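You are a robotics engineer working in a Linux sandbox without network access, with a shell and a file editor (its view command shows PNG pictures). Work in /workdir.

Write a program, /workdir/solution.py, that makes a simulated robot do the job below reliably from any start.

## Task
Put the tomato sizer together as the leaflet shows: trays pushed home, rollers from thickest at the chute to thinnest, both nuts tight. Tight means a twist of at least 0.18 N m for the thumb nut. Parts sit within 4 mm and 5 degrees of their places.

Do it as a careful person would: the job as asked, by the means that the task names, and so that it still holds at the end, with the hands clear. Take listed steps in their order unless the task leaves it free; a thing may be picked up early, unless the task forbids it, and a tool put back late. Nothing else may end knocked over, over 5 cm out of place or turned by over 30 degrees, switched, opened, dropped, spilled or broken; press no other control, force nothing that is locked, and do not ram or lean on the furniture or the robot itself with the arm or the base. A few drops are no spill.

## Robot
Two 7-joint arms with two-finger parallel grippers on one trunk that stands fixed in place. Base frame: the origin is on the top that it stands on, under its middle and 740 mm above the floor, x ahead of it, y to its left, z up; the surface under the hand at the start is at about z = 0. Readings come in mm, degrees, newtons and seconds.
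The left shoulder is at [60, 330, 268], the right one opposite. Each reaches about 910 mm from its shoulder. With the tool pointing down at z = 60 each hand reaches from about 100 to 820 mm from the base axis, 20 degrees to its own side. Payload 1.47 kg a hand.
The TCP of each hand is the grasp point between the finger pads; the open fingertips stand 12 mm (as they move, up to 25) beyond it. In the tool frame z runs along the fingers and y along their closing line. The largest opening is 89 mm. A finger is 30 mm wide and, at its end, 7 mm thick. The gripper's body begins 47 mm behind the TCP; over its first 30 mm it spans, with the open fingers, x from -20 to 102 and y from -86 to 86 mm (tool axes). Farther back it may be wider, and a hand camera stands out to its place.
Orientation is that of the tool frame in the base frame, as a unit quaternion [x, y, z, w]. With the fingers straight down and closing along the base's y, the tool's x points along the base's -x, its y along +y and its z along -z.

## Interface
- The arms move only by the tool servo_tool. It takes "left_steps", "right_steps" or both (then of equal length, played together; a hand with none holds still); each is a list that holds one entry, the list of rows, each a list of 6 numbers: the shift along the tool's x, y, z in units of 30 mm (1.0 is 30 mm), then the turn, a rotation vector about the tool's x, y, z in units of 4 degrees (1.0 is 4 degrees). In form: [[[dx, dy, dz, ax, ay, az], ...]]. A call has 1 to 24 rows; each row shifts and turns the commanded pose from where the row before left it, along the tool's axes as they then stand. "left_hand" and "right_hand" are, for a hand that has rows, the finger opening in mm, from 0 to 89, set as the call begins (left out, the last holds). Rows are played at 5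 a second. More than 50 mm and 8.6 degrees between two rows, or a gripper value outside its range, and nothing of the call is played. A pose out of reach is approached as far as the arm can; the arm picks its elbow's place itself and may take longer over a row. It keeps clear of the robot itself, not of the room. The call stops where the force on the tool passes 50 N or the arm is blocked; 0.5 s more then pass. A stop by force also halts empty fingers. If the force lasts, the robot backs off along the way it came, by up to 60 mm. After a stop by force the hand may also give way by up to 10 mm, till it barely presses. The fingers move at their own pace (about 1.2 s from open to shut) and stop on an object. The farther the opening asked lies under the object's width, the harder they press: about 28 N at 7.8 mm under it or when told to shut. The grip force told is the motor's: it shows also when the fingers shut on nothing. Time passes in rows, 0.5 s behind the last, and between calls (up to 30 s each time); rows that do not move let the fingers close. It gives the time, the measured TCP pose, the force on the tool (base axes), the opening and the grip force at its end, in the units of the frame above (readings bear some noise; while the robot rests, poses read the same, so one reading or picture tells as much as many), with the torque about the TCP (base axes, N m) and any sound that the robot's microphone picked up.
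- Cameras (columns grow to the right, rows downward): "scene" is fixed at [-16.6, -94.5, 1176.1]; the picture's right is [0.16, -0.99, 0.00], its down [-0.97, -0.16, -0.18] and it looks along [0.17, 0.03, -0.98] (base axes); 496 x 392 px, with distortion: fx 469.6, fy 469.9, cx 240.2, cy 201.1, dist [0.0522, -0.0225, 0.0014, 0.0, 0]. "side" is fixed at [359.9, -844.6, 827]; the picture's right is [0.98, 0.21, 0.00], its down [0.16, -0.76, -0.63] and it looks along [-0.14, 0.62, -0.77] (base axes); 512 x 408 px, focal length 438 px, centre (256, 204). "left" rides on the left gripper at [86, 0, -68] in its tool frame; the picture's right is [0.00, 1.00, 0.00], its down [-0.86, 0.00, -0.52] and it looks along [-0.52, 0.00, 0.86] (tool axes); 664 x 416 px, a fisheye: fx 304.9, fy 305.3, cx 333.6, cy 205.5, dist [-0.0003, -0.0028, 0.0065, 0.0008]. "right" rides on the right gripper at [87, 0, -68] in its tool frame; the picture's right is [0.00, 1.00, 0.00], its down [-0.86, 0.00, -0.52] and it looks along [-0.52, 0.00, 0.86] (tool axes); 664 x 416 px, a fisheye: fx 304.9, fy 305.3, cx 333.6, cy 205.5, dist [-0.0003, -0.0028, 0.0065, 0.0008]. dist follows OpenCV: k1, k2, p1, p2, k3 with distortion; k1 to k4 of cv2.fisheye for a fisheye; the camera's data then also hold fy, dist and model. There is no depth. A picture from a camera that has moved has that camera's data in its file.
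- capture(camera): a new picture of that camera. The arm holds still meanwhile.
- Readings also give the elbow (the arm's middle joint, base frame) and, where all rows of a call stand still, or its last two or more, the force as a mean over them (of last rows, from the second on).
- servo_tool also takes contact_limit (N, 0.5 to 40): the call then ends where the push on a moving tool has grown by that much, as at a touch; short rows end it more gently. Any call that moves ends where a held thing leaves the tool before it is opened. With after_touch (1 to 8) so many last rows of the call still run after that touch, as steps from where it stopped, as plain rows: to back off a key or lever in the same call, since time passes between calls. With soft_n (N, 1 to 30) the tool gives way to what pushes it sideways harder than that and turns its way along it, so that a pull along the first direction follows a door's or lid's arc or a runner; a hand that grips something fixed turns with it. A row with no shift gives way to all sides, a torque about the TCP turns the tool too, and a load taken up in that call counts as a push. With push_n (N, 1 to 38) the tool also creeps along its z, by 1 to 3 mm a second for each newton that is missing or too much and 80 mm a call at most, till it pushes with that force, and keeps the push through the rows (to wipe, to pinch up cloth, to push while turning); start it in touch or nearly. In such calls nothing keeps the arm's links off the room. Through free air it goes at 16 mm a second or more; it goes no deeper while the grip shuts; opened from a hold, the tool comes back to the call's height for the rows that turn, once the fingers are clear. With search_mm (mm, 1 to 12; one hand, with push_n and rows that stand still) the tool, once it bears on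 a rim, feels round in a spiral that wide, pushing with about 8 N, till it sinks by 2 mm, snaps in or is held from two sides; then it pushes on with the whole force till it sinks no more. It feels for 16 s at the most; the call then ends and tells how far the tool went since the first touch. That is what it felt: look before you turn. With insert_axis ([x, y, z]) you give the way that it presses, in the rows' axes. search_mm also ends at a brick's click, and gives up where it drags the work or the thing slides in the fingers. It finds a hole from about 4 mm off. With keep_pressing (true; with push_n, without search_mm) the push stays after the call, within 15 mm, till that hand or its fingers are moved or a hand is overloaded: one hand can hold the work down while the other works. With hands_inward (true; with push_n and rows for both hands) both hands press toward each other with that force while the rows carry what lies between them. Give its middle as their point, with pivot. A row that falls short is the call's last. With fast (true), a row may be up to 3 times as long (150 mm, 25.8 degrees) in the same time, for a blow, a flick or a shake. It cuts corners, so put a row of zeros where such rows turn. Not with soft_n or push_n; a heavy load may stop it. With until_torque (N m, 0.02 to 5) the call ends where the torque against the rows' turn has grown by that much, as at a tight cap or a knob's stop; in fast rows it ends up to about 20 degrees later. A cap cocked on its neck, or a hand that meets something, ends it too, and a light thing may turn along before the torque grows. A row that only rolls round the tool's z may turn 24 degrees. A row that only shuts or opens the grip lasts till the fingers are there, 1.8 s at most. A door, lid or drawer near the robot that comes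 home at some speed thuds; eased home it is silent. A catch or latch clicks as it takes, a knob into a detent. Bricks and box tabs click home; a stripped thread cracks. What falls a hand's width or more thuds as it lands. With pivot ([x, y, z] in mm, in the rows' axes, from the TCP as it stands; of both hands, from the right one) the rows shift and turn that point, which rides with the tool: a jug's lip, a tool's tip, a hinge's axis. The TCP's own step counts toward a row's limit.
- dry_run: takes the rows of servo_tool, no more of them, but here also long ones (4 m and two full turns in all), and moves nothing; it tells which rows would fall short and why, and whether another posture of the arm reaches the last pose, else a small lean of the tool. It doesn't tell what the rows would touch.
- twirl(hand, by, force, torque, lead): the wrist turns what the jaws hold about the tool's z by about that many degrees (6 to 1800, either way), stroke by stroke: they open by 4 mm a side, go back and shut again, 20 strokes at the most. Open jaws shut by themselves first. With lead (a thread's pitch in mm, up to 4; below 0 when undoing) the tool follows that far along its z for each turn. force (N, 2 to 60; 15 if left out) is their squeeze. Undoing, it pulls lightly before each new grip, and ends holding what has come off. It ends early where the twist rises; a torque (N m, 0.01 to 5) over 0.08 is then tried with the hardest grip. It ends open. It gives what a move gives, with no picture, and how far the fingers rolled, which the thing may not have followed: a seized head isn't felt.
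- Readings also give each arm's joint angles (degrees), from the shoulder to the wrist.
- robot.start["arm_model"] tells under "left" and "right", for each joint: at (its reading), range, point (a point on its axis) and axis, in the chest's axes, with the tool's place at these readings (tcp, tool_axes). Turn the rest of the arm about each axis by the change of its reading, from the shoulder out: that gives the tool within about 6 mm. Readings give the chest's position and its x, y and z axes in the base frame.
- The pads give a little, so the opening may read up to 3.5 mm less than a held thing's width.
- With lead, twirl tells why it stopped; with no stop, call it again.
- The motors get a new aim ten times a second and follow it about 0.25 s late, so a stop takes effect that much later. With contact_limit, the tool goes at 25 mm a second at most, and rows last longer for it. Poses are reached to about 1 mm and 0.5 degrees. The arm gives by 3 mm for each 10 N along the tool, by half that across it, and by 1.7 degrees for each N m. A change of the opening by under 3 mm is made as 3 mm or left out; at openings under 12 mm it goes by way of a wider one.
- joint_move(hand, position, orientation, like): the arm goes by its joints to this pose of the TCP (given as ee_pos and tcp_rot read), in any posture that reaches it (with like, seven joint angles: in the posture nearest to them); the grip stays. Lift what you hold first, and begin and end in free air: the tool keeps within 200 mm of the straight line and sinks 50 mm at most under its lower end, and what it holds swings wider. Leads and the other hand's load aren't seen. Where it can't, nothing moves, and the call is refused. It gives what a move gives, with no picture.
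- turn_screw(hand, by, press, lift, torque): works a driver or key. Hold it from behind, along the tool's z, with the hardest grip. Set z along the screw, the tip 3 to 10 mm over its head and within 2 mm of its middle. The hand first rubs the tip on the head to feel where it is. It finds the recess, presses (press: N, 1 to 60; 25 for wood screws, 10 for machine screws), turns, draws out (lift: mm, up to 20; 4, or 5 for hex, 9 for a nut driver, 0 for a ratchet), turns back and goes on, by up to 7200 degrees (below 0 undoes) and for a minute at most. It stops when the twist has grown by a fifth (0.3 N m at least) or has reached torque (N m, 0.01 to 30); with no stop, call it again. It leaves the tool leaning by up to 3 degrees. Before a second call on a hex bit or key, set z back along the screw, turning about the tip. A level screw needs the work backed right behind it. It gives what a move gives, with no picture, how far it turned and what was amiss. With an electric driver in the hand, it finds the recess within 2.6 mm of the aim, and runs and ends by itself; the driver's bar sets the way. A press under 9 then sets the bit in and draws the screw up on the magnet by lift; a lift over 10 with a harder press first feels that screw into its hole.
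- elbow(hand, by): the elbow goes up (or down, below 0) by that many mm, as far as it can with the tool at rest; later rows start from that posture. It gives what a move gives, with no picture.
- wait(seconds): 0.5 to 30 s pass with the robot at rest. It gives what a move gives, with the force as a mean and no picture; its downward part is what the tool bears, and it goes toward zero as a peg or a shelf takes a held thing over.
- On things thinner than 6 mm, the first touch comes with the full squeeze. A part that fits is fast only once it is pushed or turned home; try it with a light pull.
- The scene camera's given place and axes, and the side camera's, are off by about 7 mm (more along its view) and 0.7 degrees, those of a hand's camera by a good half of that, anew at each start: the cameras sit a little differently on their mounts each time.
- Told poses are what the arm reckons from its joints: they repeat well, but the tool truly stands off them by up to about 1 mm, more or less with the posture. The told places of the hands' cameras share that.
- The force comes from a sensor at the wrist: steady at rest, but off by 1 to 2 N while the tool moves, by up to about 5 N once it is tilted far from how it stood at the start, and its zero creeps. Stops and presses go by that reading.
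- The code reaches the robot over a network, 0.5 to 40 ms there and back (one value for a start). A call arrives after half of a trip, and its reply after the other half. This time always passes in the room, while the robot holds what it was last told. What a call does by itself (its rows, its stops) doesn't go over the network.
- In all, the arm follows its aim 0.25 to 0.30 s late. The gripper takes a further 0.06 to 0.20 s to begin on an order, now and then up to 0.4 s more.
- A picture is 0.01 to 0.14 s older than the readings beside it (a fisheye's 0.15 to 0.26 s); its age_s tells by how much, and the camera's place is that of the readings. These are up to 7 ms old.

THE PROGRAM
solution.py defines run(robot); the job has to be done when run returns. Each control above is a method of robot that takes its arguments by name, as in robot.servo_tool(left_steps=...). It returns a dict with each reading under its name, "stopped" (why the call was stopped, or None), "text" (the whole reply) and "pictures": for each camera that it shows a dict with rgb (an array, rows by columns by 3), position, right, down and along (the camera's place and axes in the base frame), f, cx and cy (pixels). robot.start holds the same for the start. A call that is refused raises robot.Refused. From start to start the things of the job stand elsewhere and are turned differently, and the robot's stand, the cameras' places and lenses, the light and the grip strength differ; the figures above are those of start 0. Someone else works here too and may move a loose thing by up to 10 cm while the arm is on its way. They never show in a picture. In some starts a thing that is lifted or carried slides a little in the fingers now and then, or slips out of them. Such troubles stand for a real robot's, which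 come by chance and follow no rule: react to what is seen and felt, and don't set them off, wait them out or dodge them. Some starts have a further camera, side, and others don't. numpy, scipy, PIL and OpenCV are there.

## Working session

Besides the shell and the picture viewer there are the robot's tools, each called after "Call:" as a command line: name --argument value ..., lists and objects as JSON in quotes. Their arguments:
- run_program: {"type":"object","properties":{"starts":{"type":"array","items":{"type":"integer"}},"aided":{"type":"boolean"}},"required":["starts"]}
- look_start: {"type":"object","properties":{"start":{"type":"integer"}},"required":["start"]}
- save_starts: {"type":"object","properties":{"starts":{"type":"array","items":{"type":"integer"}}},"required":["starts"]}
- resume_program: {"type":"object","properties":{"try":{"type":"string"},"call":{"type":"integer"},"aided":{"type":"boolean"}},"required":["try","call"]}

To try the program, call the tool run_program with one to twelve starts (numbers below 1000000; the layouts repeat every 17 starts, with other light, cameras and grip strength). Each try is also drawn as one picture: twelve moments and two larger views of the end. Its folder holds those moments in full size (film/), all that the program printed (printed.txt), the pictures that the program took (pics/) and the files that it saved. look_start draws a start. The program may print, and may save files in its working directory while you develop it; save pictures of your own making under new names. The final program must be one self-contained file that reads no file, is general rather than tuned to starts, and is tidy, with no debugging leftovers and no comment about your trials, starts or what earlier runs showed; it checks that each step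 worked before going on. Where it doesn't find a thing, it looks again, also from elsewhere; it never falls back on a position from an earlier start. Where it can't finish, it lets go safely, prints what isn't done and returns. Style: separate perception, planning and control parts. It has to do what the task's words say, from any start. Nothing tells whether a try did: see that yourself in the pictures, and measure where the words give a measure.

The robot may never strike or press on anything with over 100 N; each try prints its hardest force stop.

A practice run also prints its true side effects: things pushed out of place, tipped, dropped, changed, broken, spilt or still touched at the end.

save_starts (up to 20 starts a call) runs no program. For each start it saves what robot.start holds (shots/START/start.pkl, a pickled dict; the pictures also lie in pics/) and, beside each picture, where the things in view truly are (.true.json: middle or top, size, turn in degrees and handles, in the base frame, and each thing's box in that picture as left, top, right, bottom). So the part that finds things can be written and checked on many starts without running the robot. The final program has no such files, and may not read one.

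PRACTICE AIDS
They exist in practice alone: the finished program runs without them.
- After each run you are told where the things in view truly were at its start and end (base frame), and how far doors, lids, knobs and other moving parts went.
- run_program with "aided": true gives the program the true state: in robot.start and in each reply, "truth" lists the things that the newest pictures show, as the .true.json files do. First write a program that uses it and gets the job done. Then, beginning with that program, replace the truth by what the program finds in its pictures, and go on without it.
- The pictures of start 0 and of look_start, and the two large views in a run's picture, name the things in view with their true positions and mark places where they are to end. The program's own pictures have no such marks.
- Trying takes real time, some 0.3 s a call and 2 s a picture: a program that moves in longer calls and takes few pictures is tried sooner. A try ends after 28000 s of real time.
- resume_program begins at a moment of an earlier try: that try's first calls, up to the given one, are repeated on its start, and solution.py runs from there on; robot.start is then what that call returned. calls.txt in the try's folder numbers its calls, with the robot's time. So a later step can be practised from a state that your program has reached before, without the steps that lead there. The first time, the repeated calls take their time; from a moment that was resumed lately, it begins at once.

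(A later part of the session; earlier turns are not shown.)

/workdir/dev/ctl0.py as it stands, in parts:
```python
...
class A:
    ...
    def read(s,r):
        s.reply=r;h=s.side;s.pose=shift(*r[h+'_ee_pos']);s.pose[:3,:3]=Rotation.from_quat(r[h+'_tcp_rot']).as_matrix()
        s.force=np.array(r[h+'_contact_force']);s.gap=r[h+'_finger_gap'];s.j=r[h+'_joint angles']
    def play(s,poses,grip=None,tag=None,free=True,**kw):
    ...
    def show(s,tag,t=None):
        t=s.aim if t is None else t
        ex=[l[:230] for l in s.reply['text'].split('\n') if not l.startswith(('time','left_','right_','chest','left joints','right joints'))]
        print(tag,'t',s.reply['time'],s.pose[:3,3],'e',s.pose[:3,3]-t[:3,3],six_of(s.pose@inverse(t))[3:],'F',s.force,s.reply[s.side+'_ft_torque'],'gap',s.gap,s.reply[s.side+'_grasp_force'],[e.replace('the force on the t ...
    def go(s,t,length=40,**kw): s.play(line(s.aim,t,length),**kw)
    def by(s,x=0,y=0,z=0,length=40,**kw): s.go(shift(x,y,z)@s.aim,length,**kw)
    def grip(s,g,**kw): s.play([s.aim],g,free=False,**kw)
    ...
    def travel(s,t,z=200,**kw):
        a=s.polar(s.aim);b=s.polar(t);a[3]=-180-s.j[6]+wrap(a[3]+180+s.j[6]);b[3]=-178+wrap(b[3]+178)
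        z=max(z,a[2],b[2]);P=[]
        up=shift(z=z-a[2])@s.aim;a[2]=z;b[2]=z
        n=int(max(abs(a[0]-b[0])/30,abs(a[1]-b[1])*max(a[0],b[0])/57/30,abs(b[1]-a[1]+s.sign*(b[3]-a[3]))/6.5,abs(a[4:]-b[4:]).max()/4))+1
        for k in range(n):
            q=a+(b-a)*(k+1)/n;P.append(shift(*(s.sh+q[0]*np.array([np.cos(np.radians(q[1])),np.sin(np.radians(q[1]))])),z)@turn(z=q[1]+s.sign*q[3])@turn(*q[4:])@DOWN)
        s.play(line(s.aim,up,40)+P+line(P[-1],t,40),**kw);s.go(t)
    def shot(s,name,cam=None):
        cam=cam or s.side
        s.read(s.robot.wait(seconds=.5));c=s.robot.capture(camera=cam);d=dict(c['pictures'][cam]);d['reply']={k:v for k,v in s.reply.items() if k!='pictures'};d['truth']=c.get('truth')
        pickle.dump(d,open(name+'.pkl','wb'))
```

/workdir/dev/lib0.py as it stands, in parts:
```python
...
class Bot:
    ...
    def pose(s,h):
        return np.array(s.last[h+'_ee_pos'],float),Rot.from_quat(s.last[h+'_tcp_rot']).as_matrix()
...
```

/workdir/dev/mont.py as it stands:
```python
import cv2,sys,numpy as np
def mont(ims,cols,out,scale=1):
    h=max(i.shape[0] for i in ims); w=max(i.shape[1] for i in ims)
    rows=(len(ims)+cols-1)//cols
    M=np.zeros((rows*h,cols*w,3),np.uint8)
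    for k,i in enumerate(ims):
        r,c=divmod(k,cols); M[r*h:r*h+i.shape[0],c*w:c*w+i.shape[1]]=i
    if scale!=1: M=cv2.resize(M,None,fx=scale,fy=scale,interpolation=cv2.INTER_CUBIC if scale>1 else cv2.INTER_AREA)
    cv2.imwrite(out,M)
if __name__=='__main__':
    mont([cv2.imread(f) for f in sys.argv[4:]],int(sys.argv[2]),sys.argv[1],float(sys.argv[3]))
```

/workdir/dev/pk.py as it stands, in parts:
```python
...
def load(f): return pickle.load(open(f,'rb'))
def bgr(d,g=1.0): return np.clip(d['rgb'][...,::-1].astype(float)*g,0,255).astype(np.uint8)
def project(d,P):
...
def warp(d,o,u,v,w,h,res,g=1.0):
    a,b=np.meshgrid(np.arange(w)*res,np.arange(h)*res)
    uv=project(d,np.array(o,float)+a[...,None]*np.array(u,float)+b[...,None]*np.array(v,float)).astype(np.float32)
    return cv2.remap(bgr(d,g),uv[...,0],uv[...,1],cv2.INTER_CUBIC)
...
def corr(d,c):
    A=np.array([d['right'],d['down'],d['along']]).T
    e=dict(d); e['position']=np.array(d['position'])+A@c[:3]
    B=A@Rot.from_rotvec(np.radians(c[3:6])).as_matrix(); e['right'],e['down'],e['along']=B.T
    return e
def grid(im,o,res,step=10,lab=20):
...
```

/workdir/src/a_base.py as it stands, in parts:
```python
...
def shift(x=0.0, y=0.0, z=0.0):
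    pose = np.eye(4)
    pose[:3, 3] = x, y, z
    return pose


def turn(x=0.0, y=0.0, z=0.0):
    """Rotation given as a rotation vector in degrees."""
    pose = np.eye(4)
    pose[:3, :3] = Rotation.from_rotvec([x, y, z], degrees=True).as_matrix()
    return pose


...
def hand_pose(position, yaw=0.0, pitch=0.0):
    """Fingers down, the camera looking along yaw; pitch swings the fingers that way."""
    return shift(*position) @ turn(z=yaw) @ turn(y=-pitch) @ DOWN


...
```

View /workdir/v/a.png

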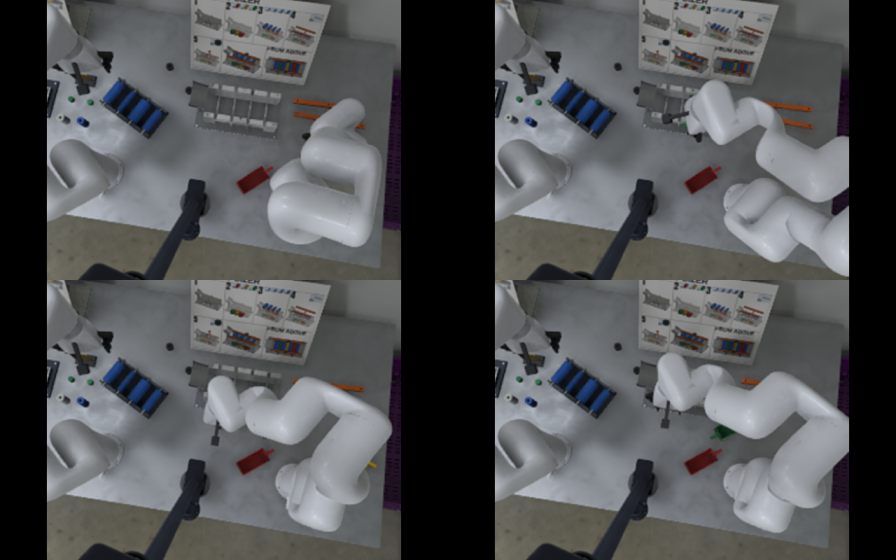

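```bash
cd /workdir; sed -i "s/print(tag,'t',s.reply\['time'\],/print(tag,'t',s.reply['time'],np.round(s.j).astype(int) if tag[0]=='J' else '',/" dev/ctl0.py; cat src/a_base.py dev/ctl0.py > solution.py; cat >> solution.py <<'E'
def run(robot):
    L=A(robot,'left');R=A(robot,'right');F=shift(349.3,-105,0)@turn(z=.1)
    L.travel(hand_pose([330,350,250],20))
    T=shift(262,-387,0)@turn(z=-3)@shift(15);G=hand_pose([-22+4,0,38],0,-10)
    R.travel(shift(z=60)@T@G,grip=70,tag='Jpre');R.shot('t0');R.go(T@G,15);R.grip(0);R.shot('t1')
    S=F@shift(-60-52-6,58,6)
    R.travel(shift(z=15)@S@G,160,tag='Jhover');R.shot('t2')
    R.go(shift(z=-4)@S@G,2,contact_limit=3,tag='down')
    for i in range(5): R.by(x=9,length=3,contact_limit=10,free=False,tag='in')
    R.shot('t3');R.grip(66);R.by(z=50);R.shot('t4')
    P=lambda x:F@hand_pose([x,58,20],0,10)@shift(15,0,-25)
    R.go(shift(z=50)@P(-135),grip=26);R.go(P(-135),15);R.go(P(-80),5,contact_limit=10,tag='push')
    for x in range(-72,-50,4):
        R.go(P(x),3,free=False,tag='push')
        if abs(R.force[0])>25: break
    R.go(P(-110));R.by(z=70,grip=89);R.shot('t5')
    R.travel(hand_pose([300,-450,250],-40),tag='Jpark')
    T=shift(286,252,30)@turn(z=-27);G=hand_pose([0,0,14])
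    L.travel(shift(z=60)@T@G,grip=56,tag='Jrpre');L.shot('r0');L.go(T@G,15);L.grip(0,tag='grip');L.shot('r1')
    S=F@shift(0,84,72)
    L.travel(shift(z=25)@S@G,190,tag='Jhover');L.shot('r2');L.go(shift(z=-5)@S@G,2,contact_limit=4,tag='down');L.grip(48,tag='open');L.by(z=80);L.shot('r3')
E
```

```text
(no output)
```

Call:
run_program --starts '[0]'

```text
start 0: the program ran to its end; ended at 117 s after 66 calls; force stops 0; side effects: none; picture: runs/008_start0/film.png
truly, at the start (base frame, mm): catch tray middle [262.0, -387.0, 17.0], turned -93.0 degrees; catch tray middle [179.0, -525.0, 17.0], turned -21.0 degrees; catch tray middle [118.0, -190.0, 17.0], turned 42.0 degrees; thickest roller middle [286.0, 252.0, 30.0], turned -117.0 degrees; thick roller middle [338.0, 355.0, 30.0], turned -117.0 degrees; thin roller middle [259.0, 200.0, 30.0], turned -117.0 degrees; thinnest roller middle [312.0, 304.0, 30.0], turned -117.0 degrees; keeper bar middle [366.0, -418.0, 6.0], turned -92.0 degrees; keeper bar middle [420.0, -410.0, 6.0], turned -89.0 degrees; thumb nut middle [395.0, 95.0, 9.0], turned 100.0 degrees; thumb nut middle [475.0, 181.0, 9.0], turned 122.0 degrees; leaflet middle [579.0, -105.0, 133.0], turned -90.0 degrees; roller rack middle [299.0, 277.0, 17.0], turned -117.0 degrees
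truly, at the end (base frame, mm): catch tray middle [327.0, -48.0, 21.0], turned -90.0 degrees; catch tray middle [179.0, -525.0, 17.0], turned -21.0 degrees; catch tray middle [118.0, -190.0, 17.0], turned 42.0 degrees; thickest roller middle [350.0, -21.0, 70.0], turned -90.0 degrees; thick roller middle [338.0, 355.0, 30.0], turned -117.0 degrees; thin roller middle [259.0, 200.0, 30.0], turned -117.0 degrees; thinnest roller middle [312.0, 304.0, 30.0], turned -117.0 degrees; keeper bar middle [366.0, -418.0, 6.0], turned -92.0 degrees; keeper bar middle [420.0, -410.0, 6.0], turned -89.0 degrees; thumb nut middle [395.0, 95.0, 9.0], turned 100.0 degrees; thumb nut middle [475.0, 181.0, 9.0], turned 122.0 degrees; leaflet middle [579.0, -105.0, 133.0], turned -90.0 degrees; roller rack middle [299.0, 277.0, 17.0], turned -117.0 degrees
42.9] e [-0.4 -0.1  2.9] [-0.1  0.1  0.4] F [-0.5 -0.2  0.8] [0.03, -0.1, 0.0] gap 50.2 27.0 ['stopped in row 10 (right hand): touch']
in t 45.5  [221.1 -47.1  42.8] e [-0.7  0.2 -0.1] [-0.   0.1 -0. ] F [-0.8  0.1  0. ] [-0.02, -0.13, 0.01] gap 50.2 27.3 []
in t 46.9  [230.5 -47.8  42.9] e [-0.3 -0.5  0. ] [-0.   0.1 -0. ] F [-0.5  0.   0.2] [0.0, -0.14, -0.01] gap 50.2 26.9 []
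in t 48.3  [239.4 -47.3  43. ] e [-0.4  0.   0.1] [-0.   0.1 -0.1] F [-0.6  0.1  0. ] [0.0, -0.1, 0.0] gap 50.2 27.4 []
in t 49.6  [248.7 -46.7  42.9] e [-0.1  0.6  0. ] [-0.   0.1 -0. ] F [-0.6  0.4  0. ] [-0.07, -0.1, 0.01] gap 50.2 27.1 []
in t 50.8  [257.4 -47.6  43.1] e [-0.4 -0.3  0.2] [-0.   0.1 -0.1] F [-0.5  0.2 -0.2] [-0.04, -0.09, 0.0] gap 50.2 27.2 []
push t 60.4  [249.8 -47.2  41.7] e [-0.3 -0.  -0.3] [ 0.3  0.1 -0.1] F [-0.4  0.   0. ] [0.01, -0.06, -0.01] gap 26.1 0.0 []
push t 61.6  [257.7 -47.   41.7] e [-0.4  0.2 -0.3] [ 0.3  0.1 -0.1] F [-0.4 -0.3  0.2] [0.03, -0.04, -0.01] gap 26.1 0.0 []
push t 62.6  [260.9 -47.5  41.7] e [-1.2 -0.3 -0.3] [ 0.3  0.1 -0.1] F [-0.3  0.   0.2] [0.01, -0.05, -0.01] gap 26.1 0.0 []
push t 63.5  [265.2 -47.   42.4] e [-0.9  0.1  0.4] [0.3 0.2 0. ] F [-0.5 -0.1 -0.1] [0.02, -0.07, -0.01] gap 26.1 0.1 []
push t 64.5  [267.8 -47.2  42.6] e [-2.3 -0.1  0.6] [0.3 0.2 0.2] F [-3.9 -0.6  1.2] [0.01, -0.01, -0.01] gap 26.1 0.1 []
push t 65.4  [268.  -47.4  42.5] e [-6.1 -0.3  0.5] [0.1 0.4 0.1] F [-12.4   0.    4.1] [0.02, 0.14, 0.01] gap 26.1 0.2 []
push t 66.4  [268.3 -47.3  42.6] e [-9.8 -0.2  0.6] [-0.   0.6  0.2] F [-21.4  -0.5   7.1] [0.03, 0.25, -0.06] gap 26.4 0.4 []
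Jpark t 74.8 [  27  -58  -38  147  -32   86 -132] [ 297.7 -450.1  250.2] e [-2.3 -0.1  0.2] [-0.  -0.1 -0.2] F [-0.4 -0.1  0.2] [0.01, -0.07, -0.01] gap 88.4 0.0 []
Jrpre t 89.0 [-38 -68  62 166  58  75 128] [285.6 252.2 104.2] e [-0.4  0.2  0.2] [ 0.2  0.3 -0.1] F [ 0.3 -0.3 -0.2] [0.04, 0.04, 0.0] gap 56.1 0.1 []
grip t 94.2  [284.8 252.   43.7] e [-1.2  0.  -0.3] [ 0.1  0.2 -0.1] F [-0.4 -0.7 -0.1] [0.05, -0.09, -0.01] gap 39.3 27.8 []
Jhover t 108.5 [  40    7   10  130   -2   44 -128] [349.2 -21.6 110.7] e [ 0.  -0.6 -0.3] [-0.  0.  0.] F [-0.5 -0.8 -1.4] [0.14, -0.07, 0.0] gap 39.3 28.0 []
down t 114.0  [349.4 -20.7  83.4] e [0.2 0.3 2.4] [-0.   0.2  0.1] F [-0.2 -1.4  0.2] [0.06, 0.06, -0.01] gap 39.3 28.0 ['stopped in row 15 (left hand): touch']
open t 115.0  [349.4 -20.7  83.3] e [ 0.   0.  -0.1] [0. 0. 0.] F [-0.1 -0.5 -0.1] [0.08, -0.02, 0.01] gap 48.5 0.1 []
```

```bash
cd /workdir; head -3 runs/008_start0/printed.txt | cut -c1-200; cat src/a_base.py dev/ctl0.py > solution.py; cat >> solution.py <<'E'
def run(robot):
    L=A(robot,'left');R=A(robot,'right');F=shift(349.3,-105,0)@turn(z=.1)
    L.travel(hand_pose([330,350,250],20))
    T=shift(366,-418,0)@turn(z=-92);G=hand_pose([0,0,28.5])
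    R.travel(shift(z=50)@T@G,grip=36);R.shot('b0');R.go(T@G,15);R.grip(0,tag='grip');R.shot('b1')
    S=F@shift(-52,0,78)@turn(z=-90)
    R.travel(shift(z=28)@S@G,150,tag='Jhover');R.shot('b2');R.go(shift(z=-3)@S@G,2,contact_limit=4,tag='down');R.shot('b3')
    if R.pose[2,3]>108: 
        R.play([R.aim]*3,push_n=8,search_mm=4,tag='search')
    R.grip(26,tag='open');R.by(z=70,grip=89);R.shot('b4')
    R.travel(hand_pose([300,-450,250],-70))
    T=shift(475,181,0)@turn(z=30);G=hand_pose([0,0,29])
    L.travel(shift(z=50)@T@G,grip=50);L.shot('n0');L.go(T@G,15);L.grip(0,tag='grip');L.shot('n1')
    S=F@shift(-52,0,90)@turn(z=90)
    L.travel(shift(z=20)@S@G,190,tag='Jhover');L.shot('n2');L.go(shift(z=-3)@S@G,2,contact_limit=3,tag='down');L.shot('n3')
    L.play([L.aim]*3,push_n=5,tag='press',free=False)
    for i in range(4):
        L.read(robot.twirl(hand='left',by=900,lead=1.0,torque=0.3));L.aim=L.pose;L.show('Jtwirl');print(L.reply['text'].split('\n')[-4:])
    L.by(z=60,grip=89);L.shot('n4')
    L.travel(F@hand_pose([-150,0,110],0,40));L.shot('n5')
E
```

```text
Jpre t 19.2 [-51 -44  42 168  29  62 145] [ 258.1 -387.    98.2] e [-0.9 -0.2  0.2] [-0.2 -0.   0.1] F [-0.5  0.1  0.3] [-0.02, -0.08, 0.01] gap 70.0 0.1 []
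Jhover t 39.8 [  73   -5  -16  154   12   37 -133] [213.1 -47.7  58.1] e [-0.1 -0.5 -0.9] [-0.1  0.2  0.4] F [-0.1  0.4 -0.3] [-0.05, -0.04, 0.01] gap 50.2 27.3 []
down t 44.2  [212.8 -47.3  42.9] e [-0.4 -0.1  2.9] [-0.1  0.1  0.4] F [-0.5 -0.2  0.8] [0.03, -0.1, 0.0] gap 50.2 27.0 ['stopped in row 10 (right hand): touch']
```

Call:
run_program --starts '[0]'

```text
start 0: the program ran to its end; ended at 246 s after 52 calls; force stops 0; side effects: none; picture: runs/009_start0/film.png
truly, at the start (base frame, mm): catch tray middle [262.0, -387.0, 17.0], turned -93.0 degrees; catch tray middle [179.0, -525.0, 17.0], turned -21.0 degrees; catch tray middle [118.0, -190.0, 17.0], turned 42.0 degrees; thickest roller middle [286.0, 252.0, 30.0], turned -117.0 degrees; thick roller middle [338.0, 355.0, 30.0], turned -117.0 degrees; thin roller middle [259.0, 200.0, 30.0], turned -117.0 degrees; thinnest roller middle [312.0, 304.0, 30.0], turned -117.0 degrees; keeper bar middle [366.0, -418.0, 6.0], turned -92.0 degrees; keeper bar middle [420.0, -410.0, 6.0], turned -89.0 degrees; thumb nut middle [395.0, 95.0, 9.0], turned 100.0 degrees; thumb nut middle [475.0, 181.0, 9.0], turned 122.0 degrees; leaflet middle [579.0, -105.0, 133.0], turned -90.0 degrees; roller rack middle [299.0, 277.0, 17.0], turned -117.0 degrees
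truly, at the end (base frame, mm): catch tray middle [262.0, -387.0, 17.0], turned -93.0 degrees; catch tray middle [179.0, -525.0, 17.0], turned -21.0 degrees; catch tray middle [118.0, -190.0, 17.0], turned 42.0 degrees; thickest roller middle [286.0, 252.0, 30.0], turned -117.0 degrees; thick roller middle [338.0, 355.0, 30.0], turned -117.0 degrees; thin roller middle [259.0, 200.0, 30.0], turned -117.0 degrees; thinnest roller middle [312.0, 304.0, 30.0], turned -117.0 degrees; keeper bar middle [299.0, -105.0, 84.0], turned -90.0 degrees; keeper bar middle [420.0, -410.0, 6.0], turned -89.0 degrees; thumb nut middle [395.0, 95.0, 9.0], turned 100.0 degrees; thumb nut middle [298.0, -105.0, 99.0], turned 172.0 degrees; leaflet middle [579.0, -105.0, 133.0], turned -90.0 degrees; roller rack middle [299.0, 277.0, 17.0], turned -117.0 degrees
ouch']
search t 30.9  [ 296.9 -107.4  105.8] e [ -0.8  -2.6 -21.5] [ 0.2 -0.2  0.1] F [-0.4 -0.3  0.9] [0.03, 0.0, 0.01] gap 15.8 27.7 ['the right tool went since the first touch: [-1.2, -2.9, -21.2]', 'stopped in row 3 (right hand): it sank and bears again, or is held from two sides; the commanded pose is now the measured one']
open t 32.1  [ 297.3 -106.5  105.9] e [0.4 0.9 0.1] [0. 0. 0.] F [-0.4  0.1 -0.1] [-0.01, -0.07, -0.01] gap 25.7 0.0 []
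grip t 47.7  [474.  180.5  29.1] e [-0.7 -0.3  0.1] [0.  0.4 0. ] F [ 0.  -0.4  0.3] [0.06, 0.01, 0.0] gap 28.1 27.2 []
Jhover t 53.3 [ 59  11   2 119   0  50 -28] [ 296.  -105.4  139.9] e [-1.3 -0.3  0.9] [-0.2  0.2 -0.1] F [ 0.2 -0.2 -0.1] [0.03, 0.03, 0.01] gap 28.1 28.1 []
down t 57.6  [ 298.3 -105.9  125.2] e [ 1.  -0.8  9.2] [-0.3  0.2 -0.1] F [ 2.8 -3.5 -0.6] [-0.03, 0.0, -0.02] gap 27.7 27.6 ['stopped in row 10 (left hand): touch']
press t 59.8  [ 298.4 -105.9  125.2] e [0.1 0.  0. ] [0. 0. 0.] F [0.3 0.1 7.1] [0.1, 0.02, -0.02] gap 27.7 27.9 []
Jtwirl t 122.0 [ 38  14  24 119  -7  49 -24] [ 298.3 -105.3  123.5] e [0. 0. 0.] [0. 0. 0.] F [-0.4 -0.5  0.1] [0.07, -0.06, 0.0] gap 41.6 0.1 ['fingers rolled: 900.0', 'strokes: 7']
['chest position: [-0.1, -0.1, 268.0]', 'chest axes: [[1.0, 0.0, 0.0], [0.0, 1.0, 0.0], [0.0, 0.0, 1.0]]', 'fingers rolled: 900.0', 'strokes: 7']
Jtwirl t 186.2 [ 33  15  30 119  -9  49 -23] [ 298.6 -105.4  122. ] e [0. 0. 0.] [0. 0. 0.] F [-0.3 -0.4  0. ] [0.06, -0.04, 0.0] gap 41.2 0.1 ['fingers rolled: 900.0', 'strokes: 7']
['chest position: [-0.1, -0.1, 268.0]', 'chest axes: [[1.0, 0.0, 0.0], [0.0, 1.0, 0.0], [0.0, 0.0, 1.0]]', 'fingers rolled: 900.0', 'strokes: 7']
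Jtwirl t 223.5 [ 36  14  26 119  -7  48  15] [ 298.5 -105.1  121.2] e [0. 0. 0.] [0. 0. 0.] F [-0.1 -0.2  0.2] [0.04, -0.02, 0.01] gap 41.2 0.1 ['fingers rolled: 366.0', 'strokes: 5', 'stopped: the twist at the wrist rose to the torque asked for']
['chest axes: [[1.0, 0.0, 0.0], [0.0, 1.0, 0.0], [0.0, 0.0, 1.0]]', 'fingers rolled: 366.0', 'strokes: 5', 'stopped: the twist at the wrist rose to the torque asked for']
Jtwirl t 235.9 [ 36  14  26 119  -8  49  10] [ 298.6 -105.4  121. ] e [0. 0. 0.] [0. 0. 0.] F [ 0.  -0.2  0. ] [0.02, 0.0, 0.0] gap 41.6 0.1 ['fingers rolled: 1.0', 'strokes: 2', 'stopped: the twist at the wrist rose to the torque asked for']
['chest axes: [[1.0, 0.0, 0.0], [0.0, 1.0, 0.0], [0.0, 0.0, 1.0]]', 'fingers rolled: 1.0', 'strokes: 2', 'stopped: the twist at the wrist rose to the torque asked for']
```

```bash
cd /workdir; head -4 runs/009_start0/printed.txt | cut -c1-200; python3 - <<'E'
import sys; sys.path.insert(0,'dev')
from pk import *
ims=[cv2.rotate(bgr(load(f'runs/{n}.pkl'),1.4),cv2.ROTATE_180)[:,110:-110] for n in '008_start0/t2 008_start0/t4 008_start0/r2 008_start0/r3 009_start0/b2 009_start0/b4 009_start0/n2 009_start0/n5'.split()]
mont(ims,4,'v/a.png',1.1)
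E
```

```text
grip t 15.4  [ 366.1 -418.2   28.1] e [ 0.1 -0.2 -0.4] [0.  0.2 0.1] F [-0.6  0.3 -0.5] [0.05, -0.05, 0.03] gap 15.8 27.8 []
Jhover t 20.4 [ 54 -20 -11 154  -5  46 -42] [ 297.3 -104.2  134.4] e [-0.   0.9 -0.1] [ 0.  -0.3  0.1] F [-0.4  0.1 -1.2] [-0.02, -0.05, 0.0] gap 15.8 28.2 []
down t 23.9  [ 297.7 -104.8  127.3] e [ 0.4  0.3 23.8] [ 0.  -0.2 -0. ] F [-0.6  0.1  0.3] [-0.03, -0.06, -0.01] gap 15.8 28.2 ['stopped in row 6 (right hand): touch']
search t 30.9  [ 296.9 -107.4  105.8] e [ -0.8  -2.6 -21.5] [ 0.2 -0.2  0.1] F [-0.4 -0.3  0.9] [0.03, 0.0, 0.01] gap 15.8 27.7 ['the right tool went since the first touch: [-1.2, -2.9, -21.2]', 'stop
```

View /workdir/v/a.png

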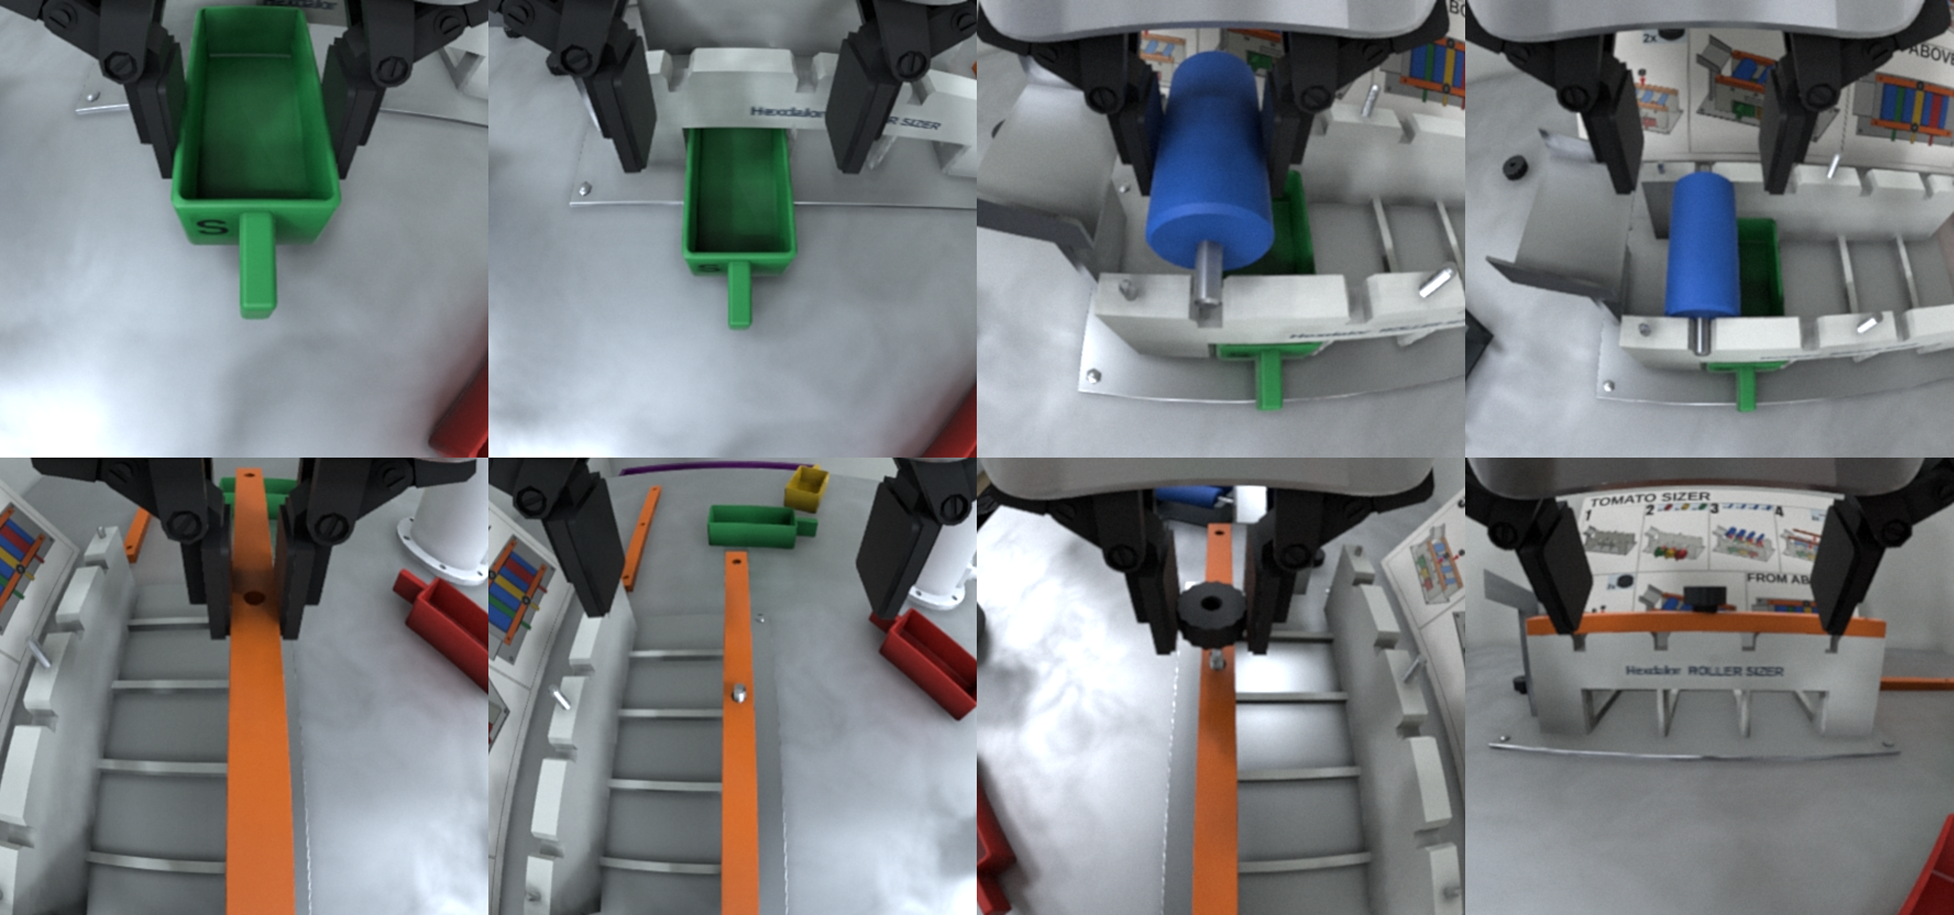

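```bash
cd /workdir; python3 - <<'E'
import sys,json; sys.path.insert(0,'dev')
from pk import *
np.set_printoptions(precision=2,suppress=True,linewidth=220)
rows=[]
for s in range(17):
    d=load(f'shots/{s}/start.pkl')
    for c in('left','right'):
        p=d['pictures'][c];im=p['rgb'].astype(np.float32);px=im.reshape(-1,3);px=px[(px.min(1)>40)&(px.max(1)<235)]
        g=np.median(px/px.mean(1,keepdims=True),0);im=cv2.GaussianBlur(im/g.astype(np.float32),(0,0),1);hsv=cv2.cvtColor(im,cv2.COLOR_RGB2HSV)
        lvl=np.median(px.mean(1))
        for t in json.load(open(f'shots/{s}/pics/000_{c}.true.json'))['things']:
            if t['name'] in('leaflet','roller rack'):continue
            uv=project(p,np.array(t['centre'],float)+([7,0,8] if 'nut' in t['name'] else 0));
            if 60<uv[0]<600 and 5<uv[1]<250:
                rows.append((t['name'].split()[-1],*hsv[int(uv[1]),int(uv[0])]/[1,1,lvl]))
        if s<17 and c=='left': print(s,g,round(lvl),end=' | ')
print()
import collections
G=collections.defaultdict(list)
for n,h,s,v in rows:
    h=(h+40)%360-40
    if n=='tray': n+=('R' if h<15 else 'Y' if h<80 else 'G')
    if n=='nut' or s>.3: G[n].append((h,s,v))
for k,v in G.items(): print(k,len(v),*np.percentile(v,[2,50,98],axis=0).T)
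cal=np.load('dev/cal0.npy');ims=[]
d=corr(load('runs/004_start0/tr2.pkl'),cal[0]);ims.append(grid(warp(d,[170,-381,50],[1,-.052,0],[0,0,-1],800,300,.2,1.5),[(170,1),(50,-1)],.2))
d=corr(load('runs/009_start0/n5.pkl'),cal[1]);ims.append(grid(warp(d,[298,-65,115],[0,-1,0],[0,0,-1],800,400,.1,1.5),[(-65,-1),(115,-1)],.1,5,10))
mont(ims,2,'v/a.png')
E
```

```text
0 [0.98 1.01 1.01] 98 | 1 [0.99 1.02 0.99] 148 | 2 [1.01 1.01 0.98] 139 | 3 [1.   1.03 0.97] 124 | 4 [1.06 1.01 0.92] 146 | 5 [0.99 1.02 0.98] 122 | 6 [1.03 1.02 0.94] 91 | 7 [0.95 1.01 1.03] 128 | 8 [1.05 1.01 0.94] 126 | 9 [0.92 1.04 1.03] 112 | 10 [1.04 1.02 0.93] 140 | 11 [1.05 1.02 0.93] 122 | 12 [1.05 1.01 0.94] 102 | 13 [1.01 1.01 0.98] 121 | 14 [1.02 1.01 0.96] 130 | 15 [1.05 1.01 0.94] 121 | 16 [1.05 0.99 0.95] 133 | 
roller 67 [219.05 220.29 222.18] [0.61 0.69 0.75] [0.49 1.08 1.47]
nut 52 [152.64 216.06 258.37] [0.02 0.06 0.14] [0.17 0.42 1.08]
trayG 16 [132.55 136.21 139.16] [0.54 0.59 0.75] [0.28 0.5  0.65]
trayY 12 [42.15 43.9  44.84] [0.75 0.87 0.94] [0.6  0.81 1.  ]
bar 40 [19.92 21.28 22.15] [0.54 0.78 0.86] [0.76 1.08 1.29]
plate 5 [38.75 42.66 43.25] [0.35 0.44 0.59] [0.46 0.65 1.03]
cap 6 [140.95 143.1  146.25] [0.44 0.46 0.52] [0.35 0.83 0.98]
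stand 1 [37.34 37.34 37.34] [0.37 0.37 0.37] [0.49 0.49 0.49]
trayR 12 [-1.36  1.52  2.31] [0.48 0.72 0.82] [0.51 0.69 0.97]
```

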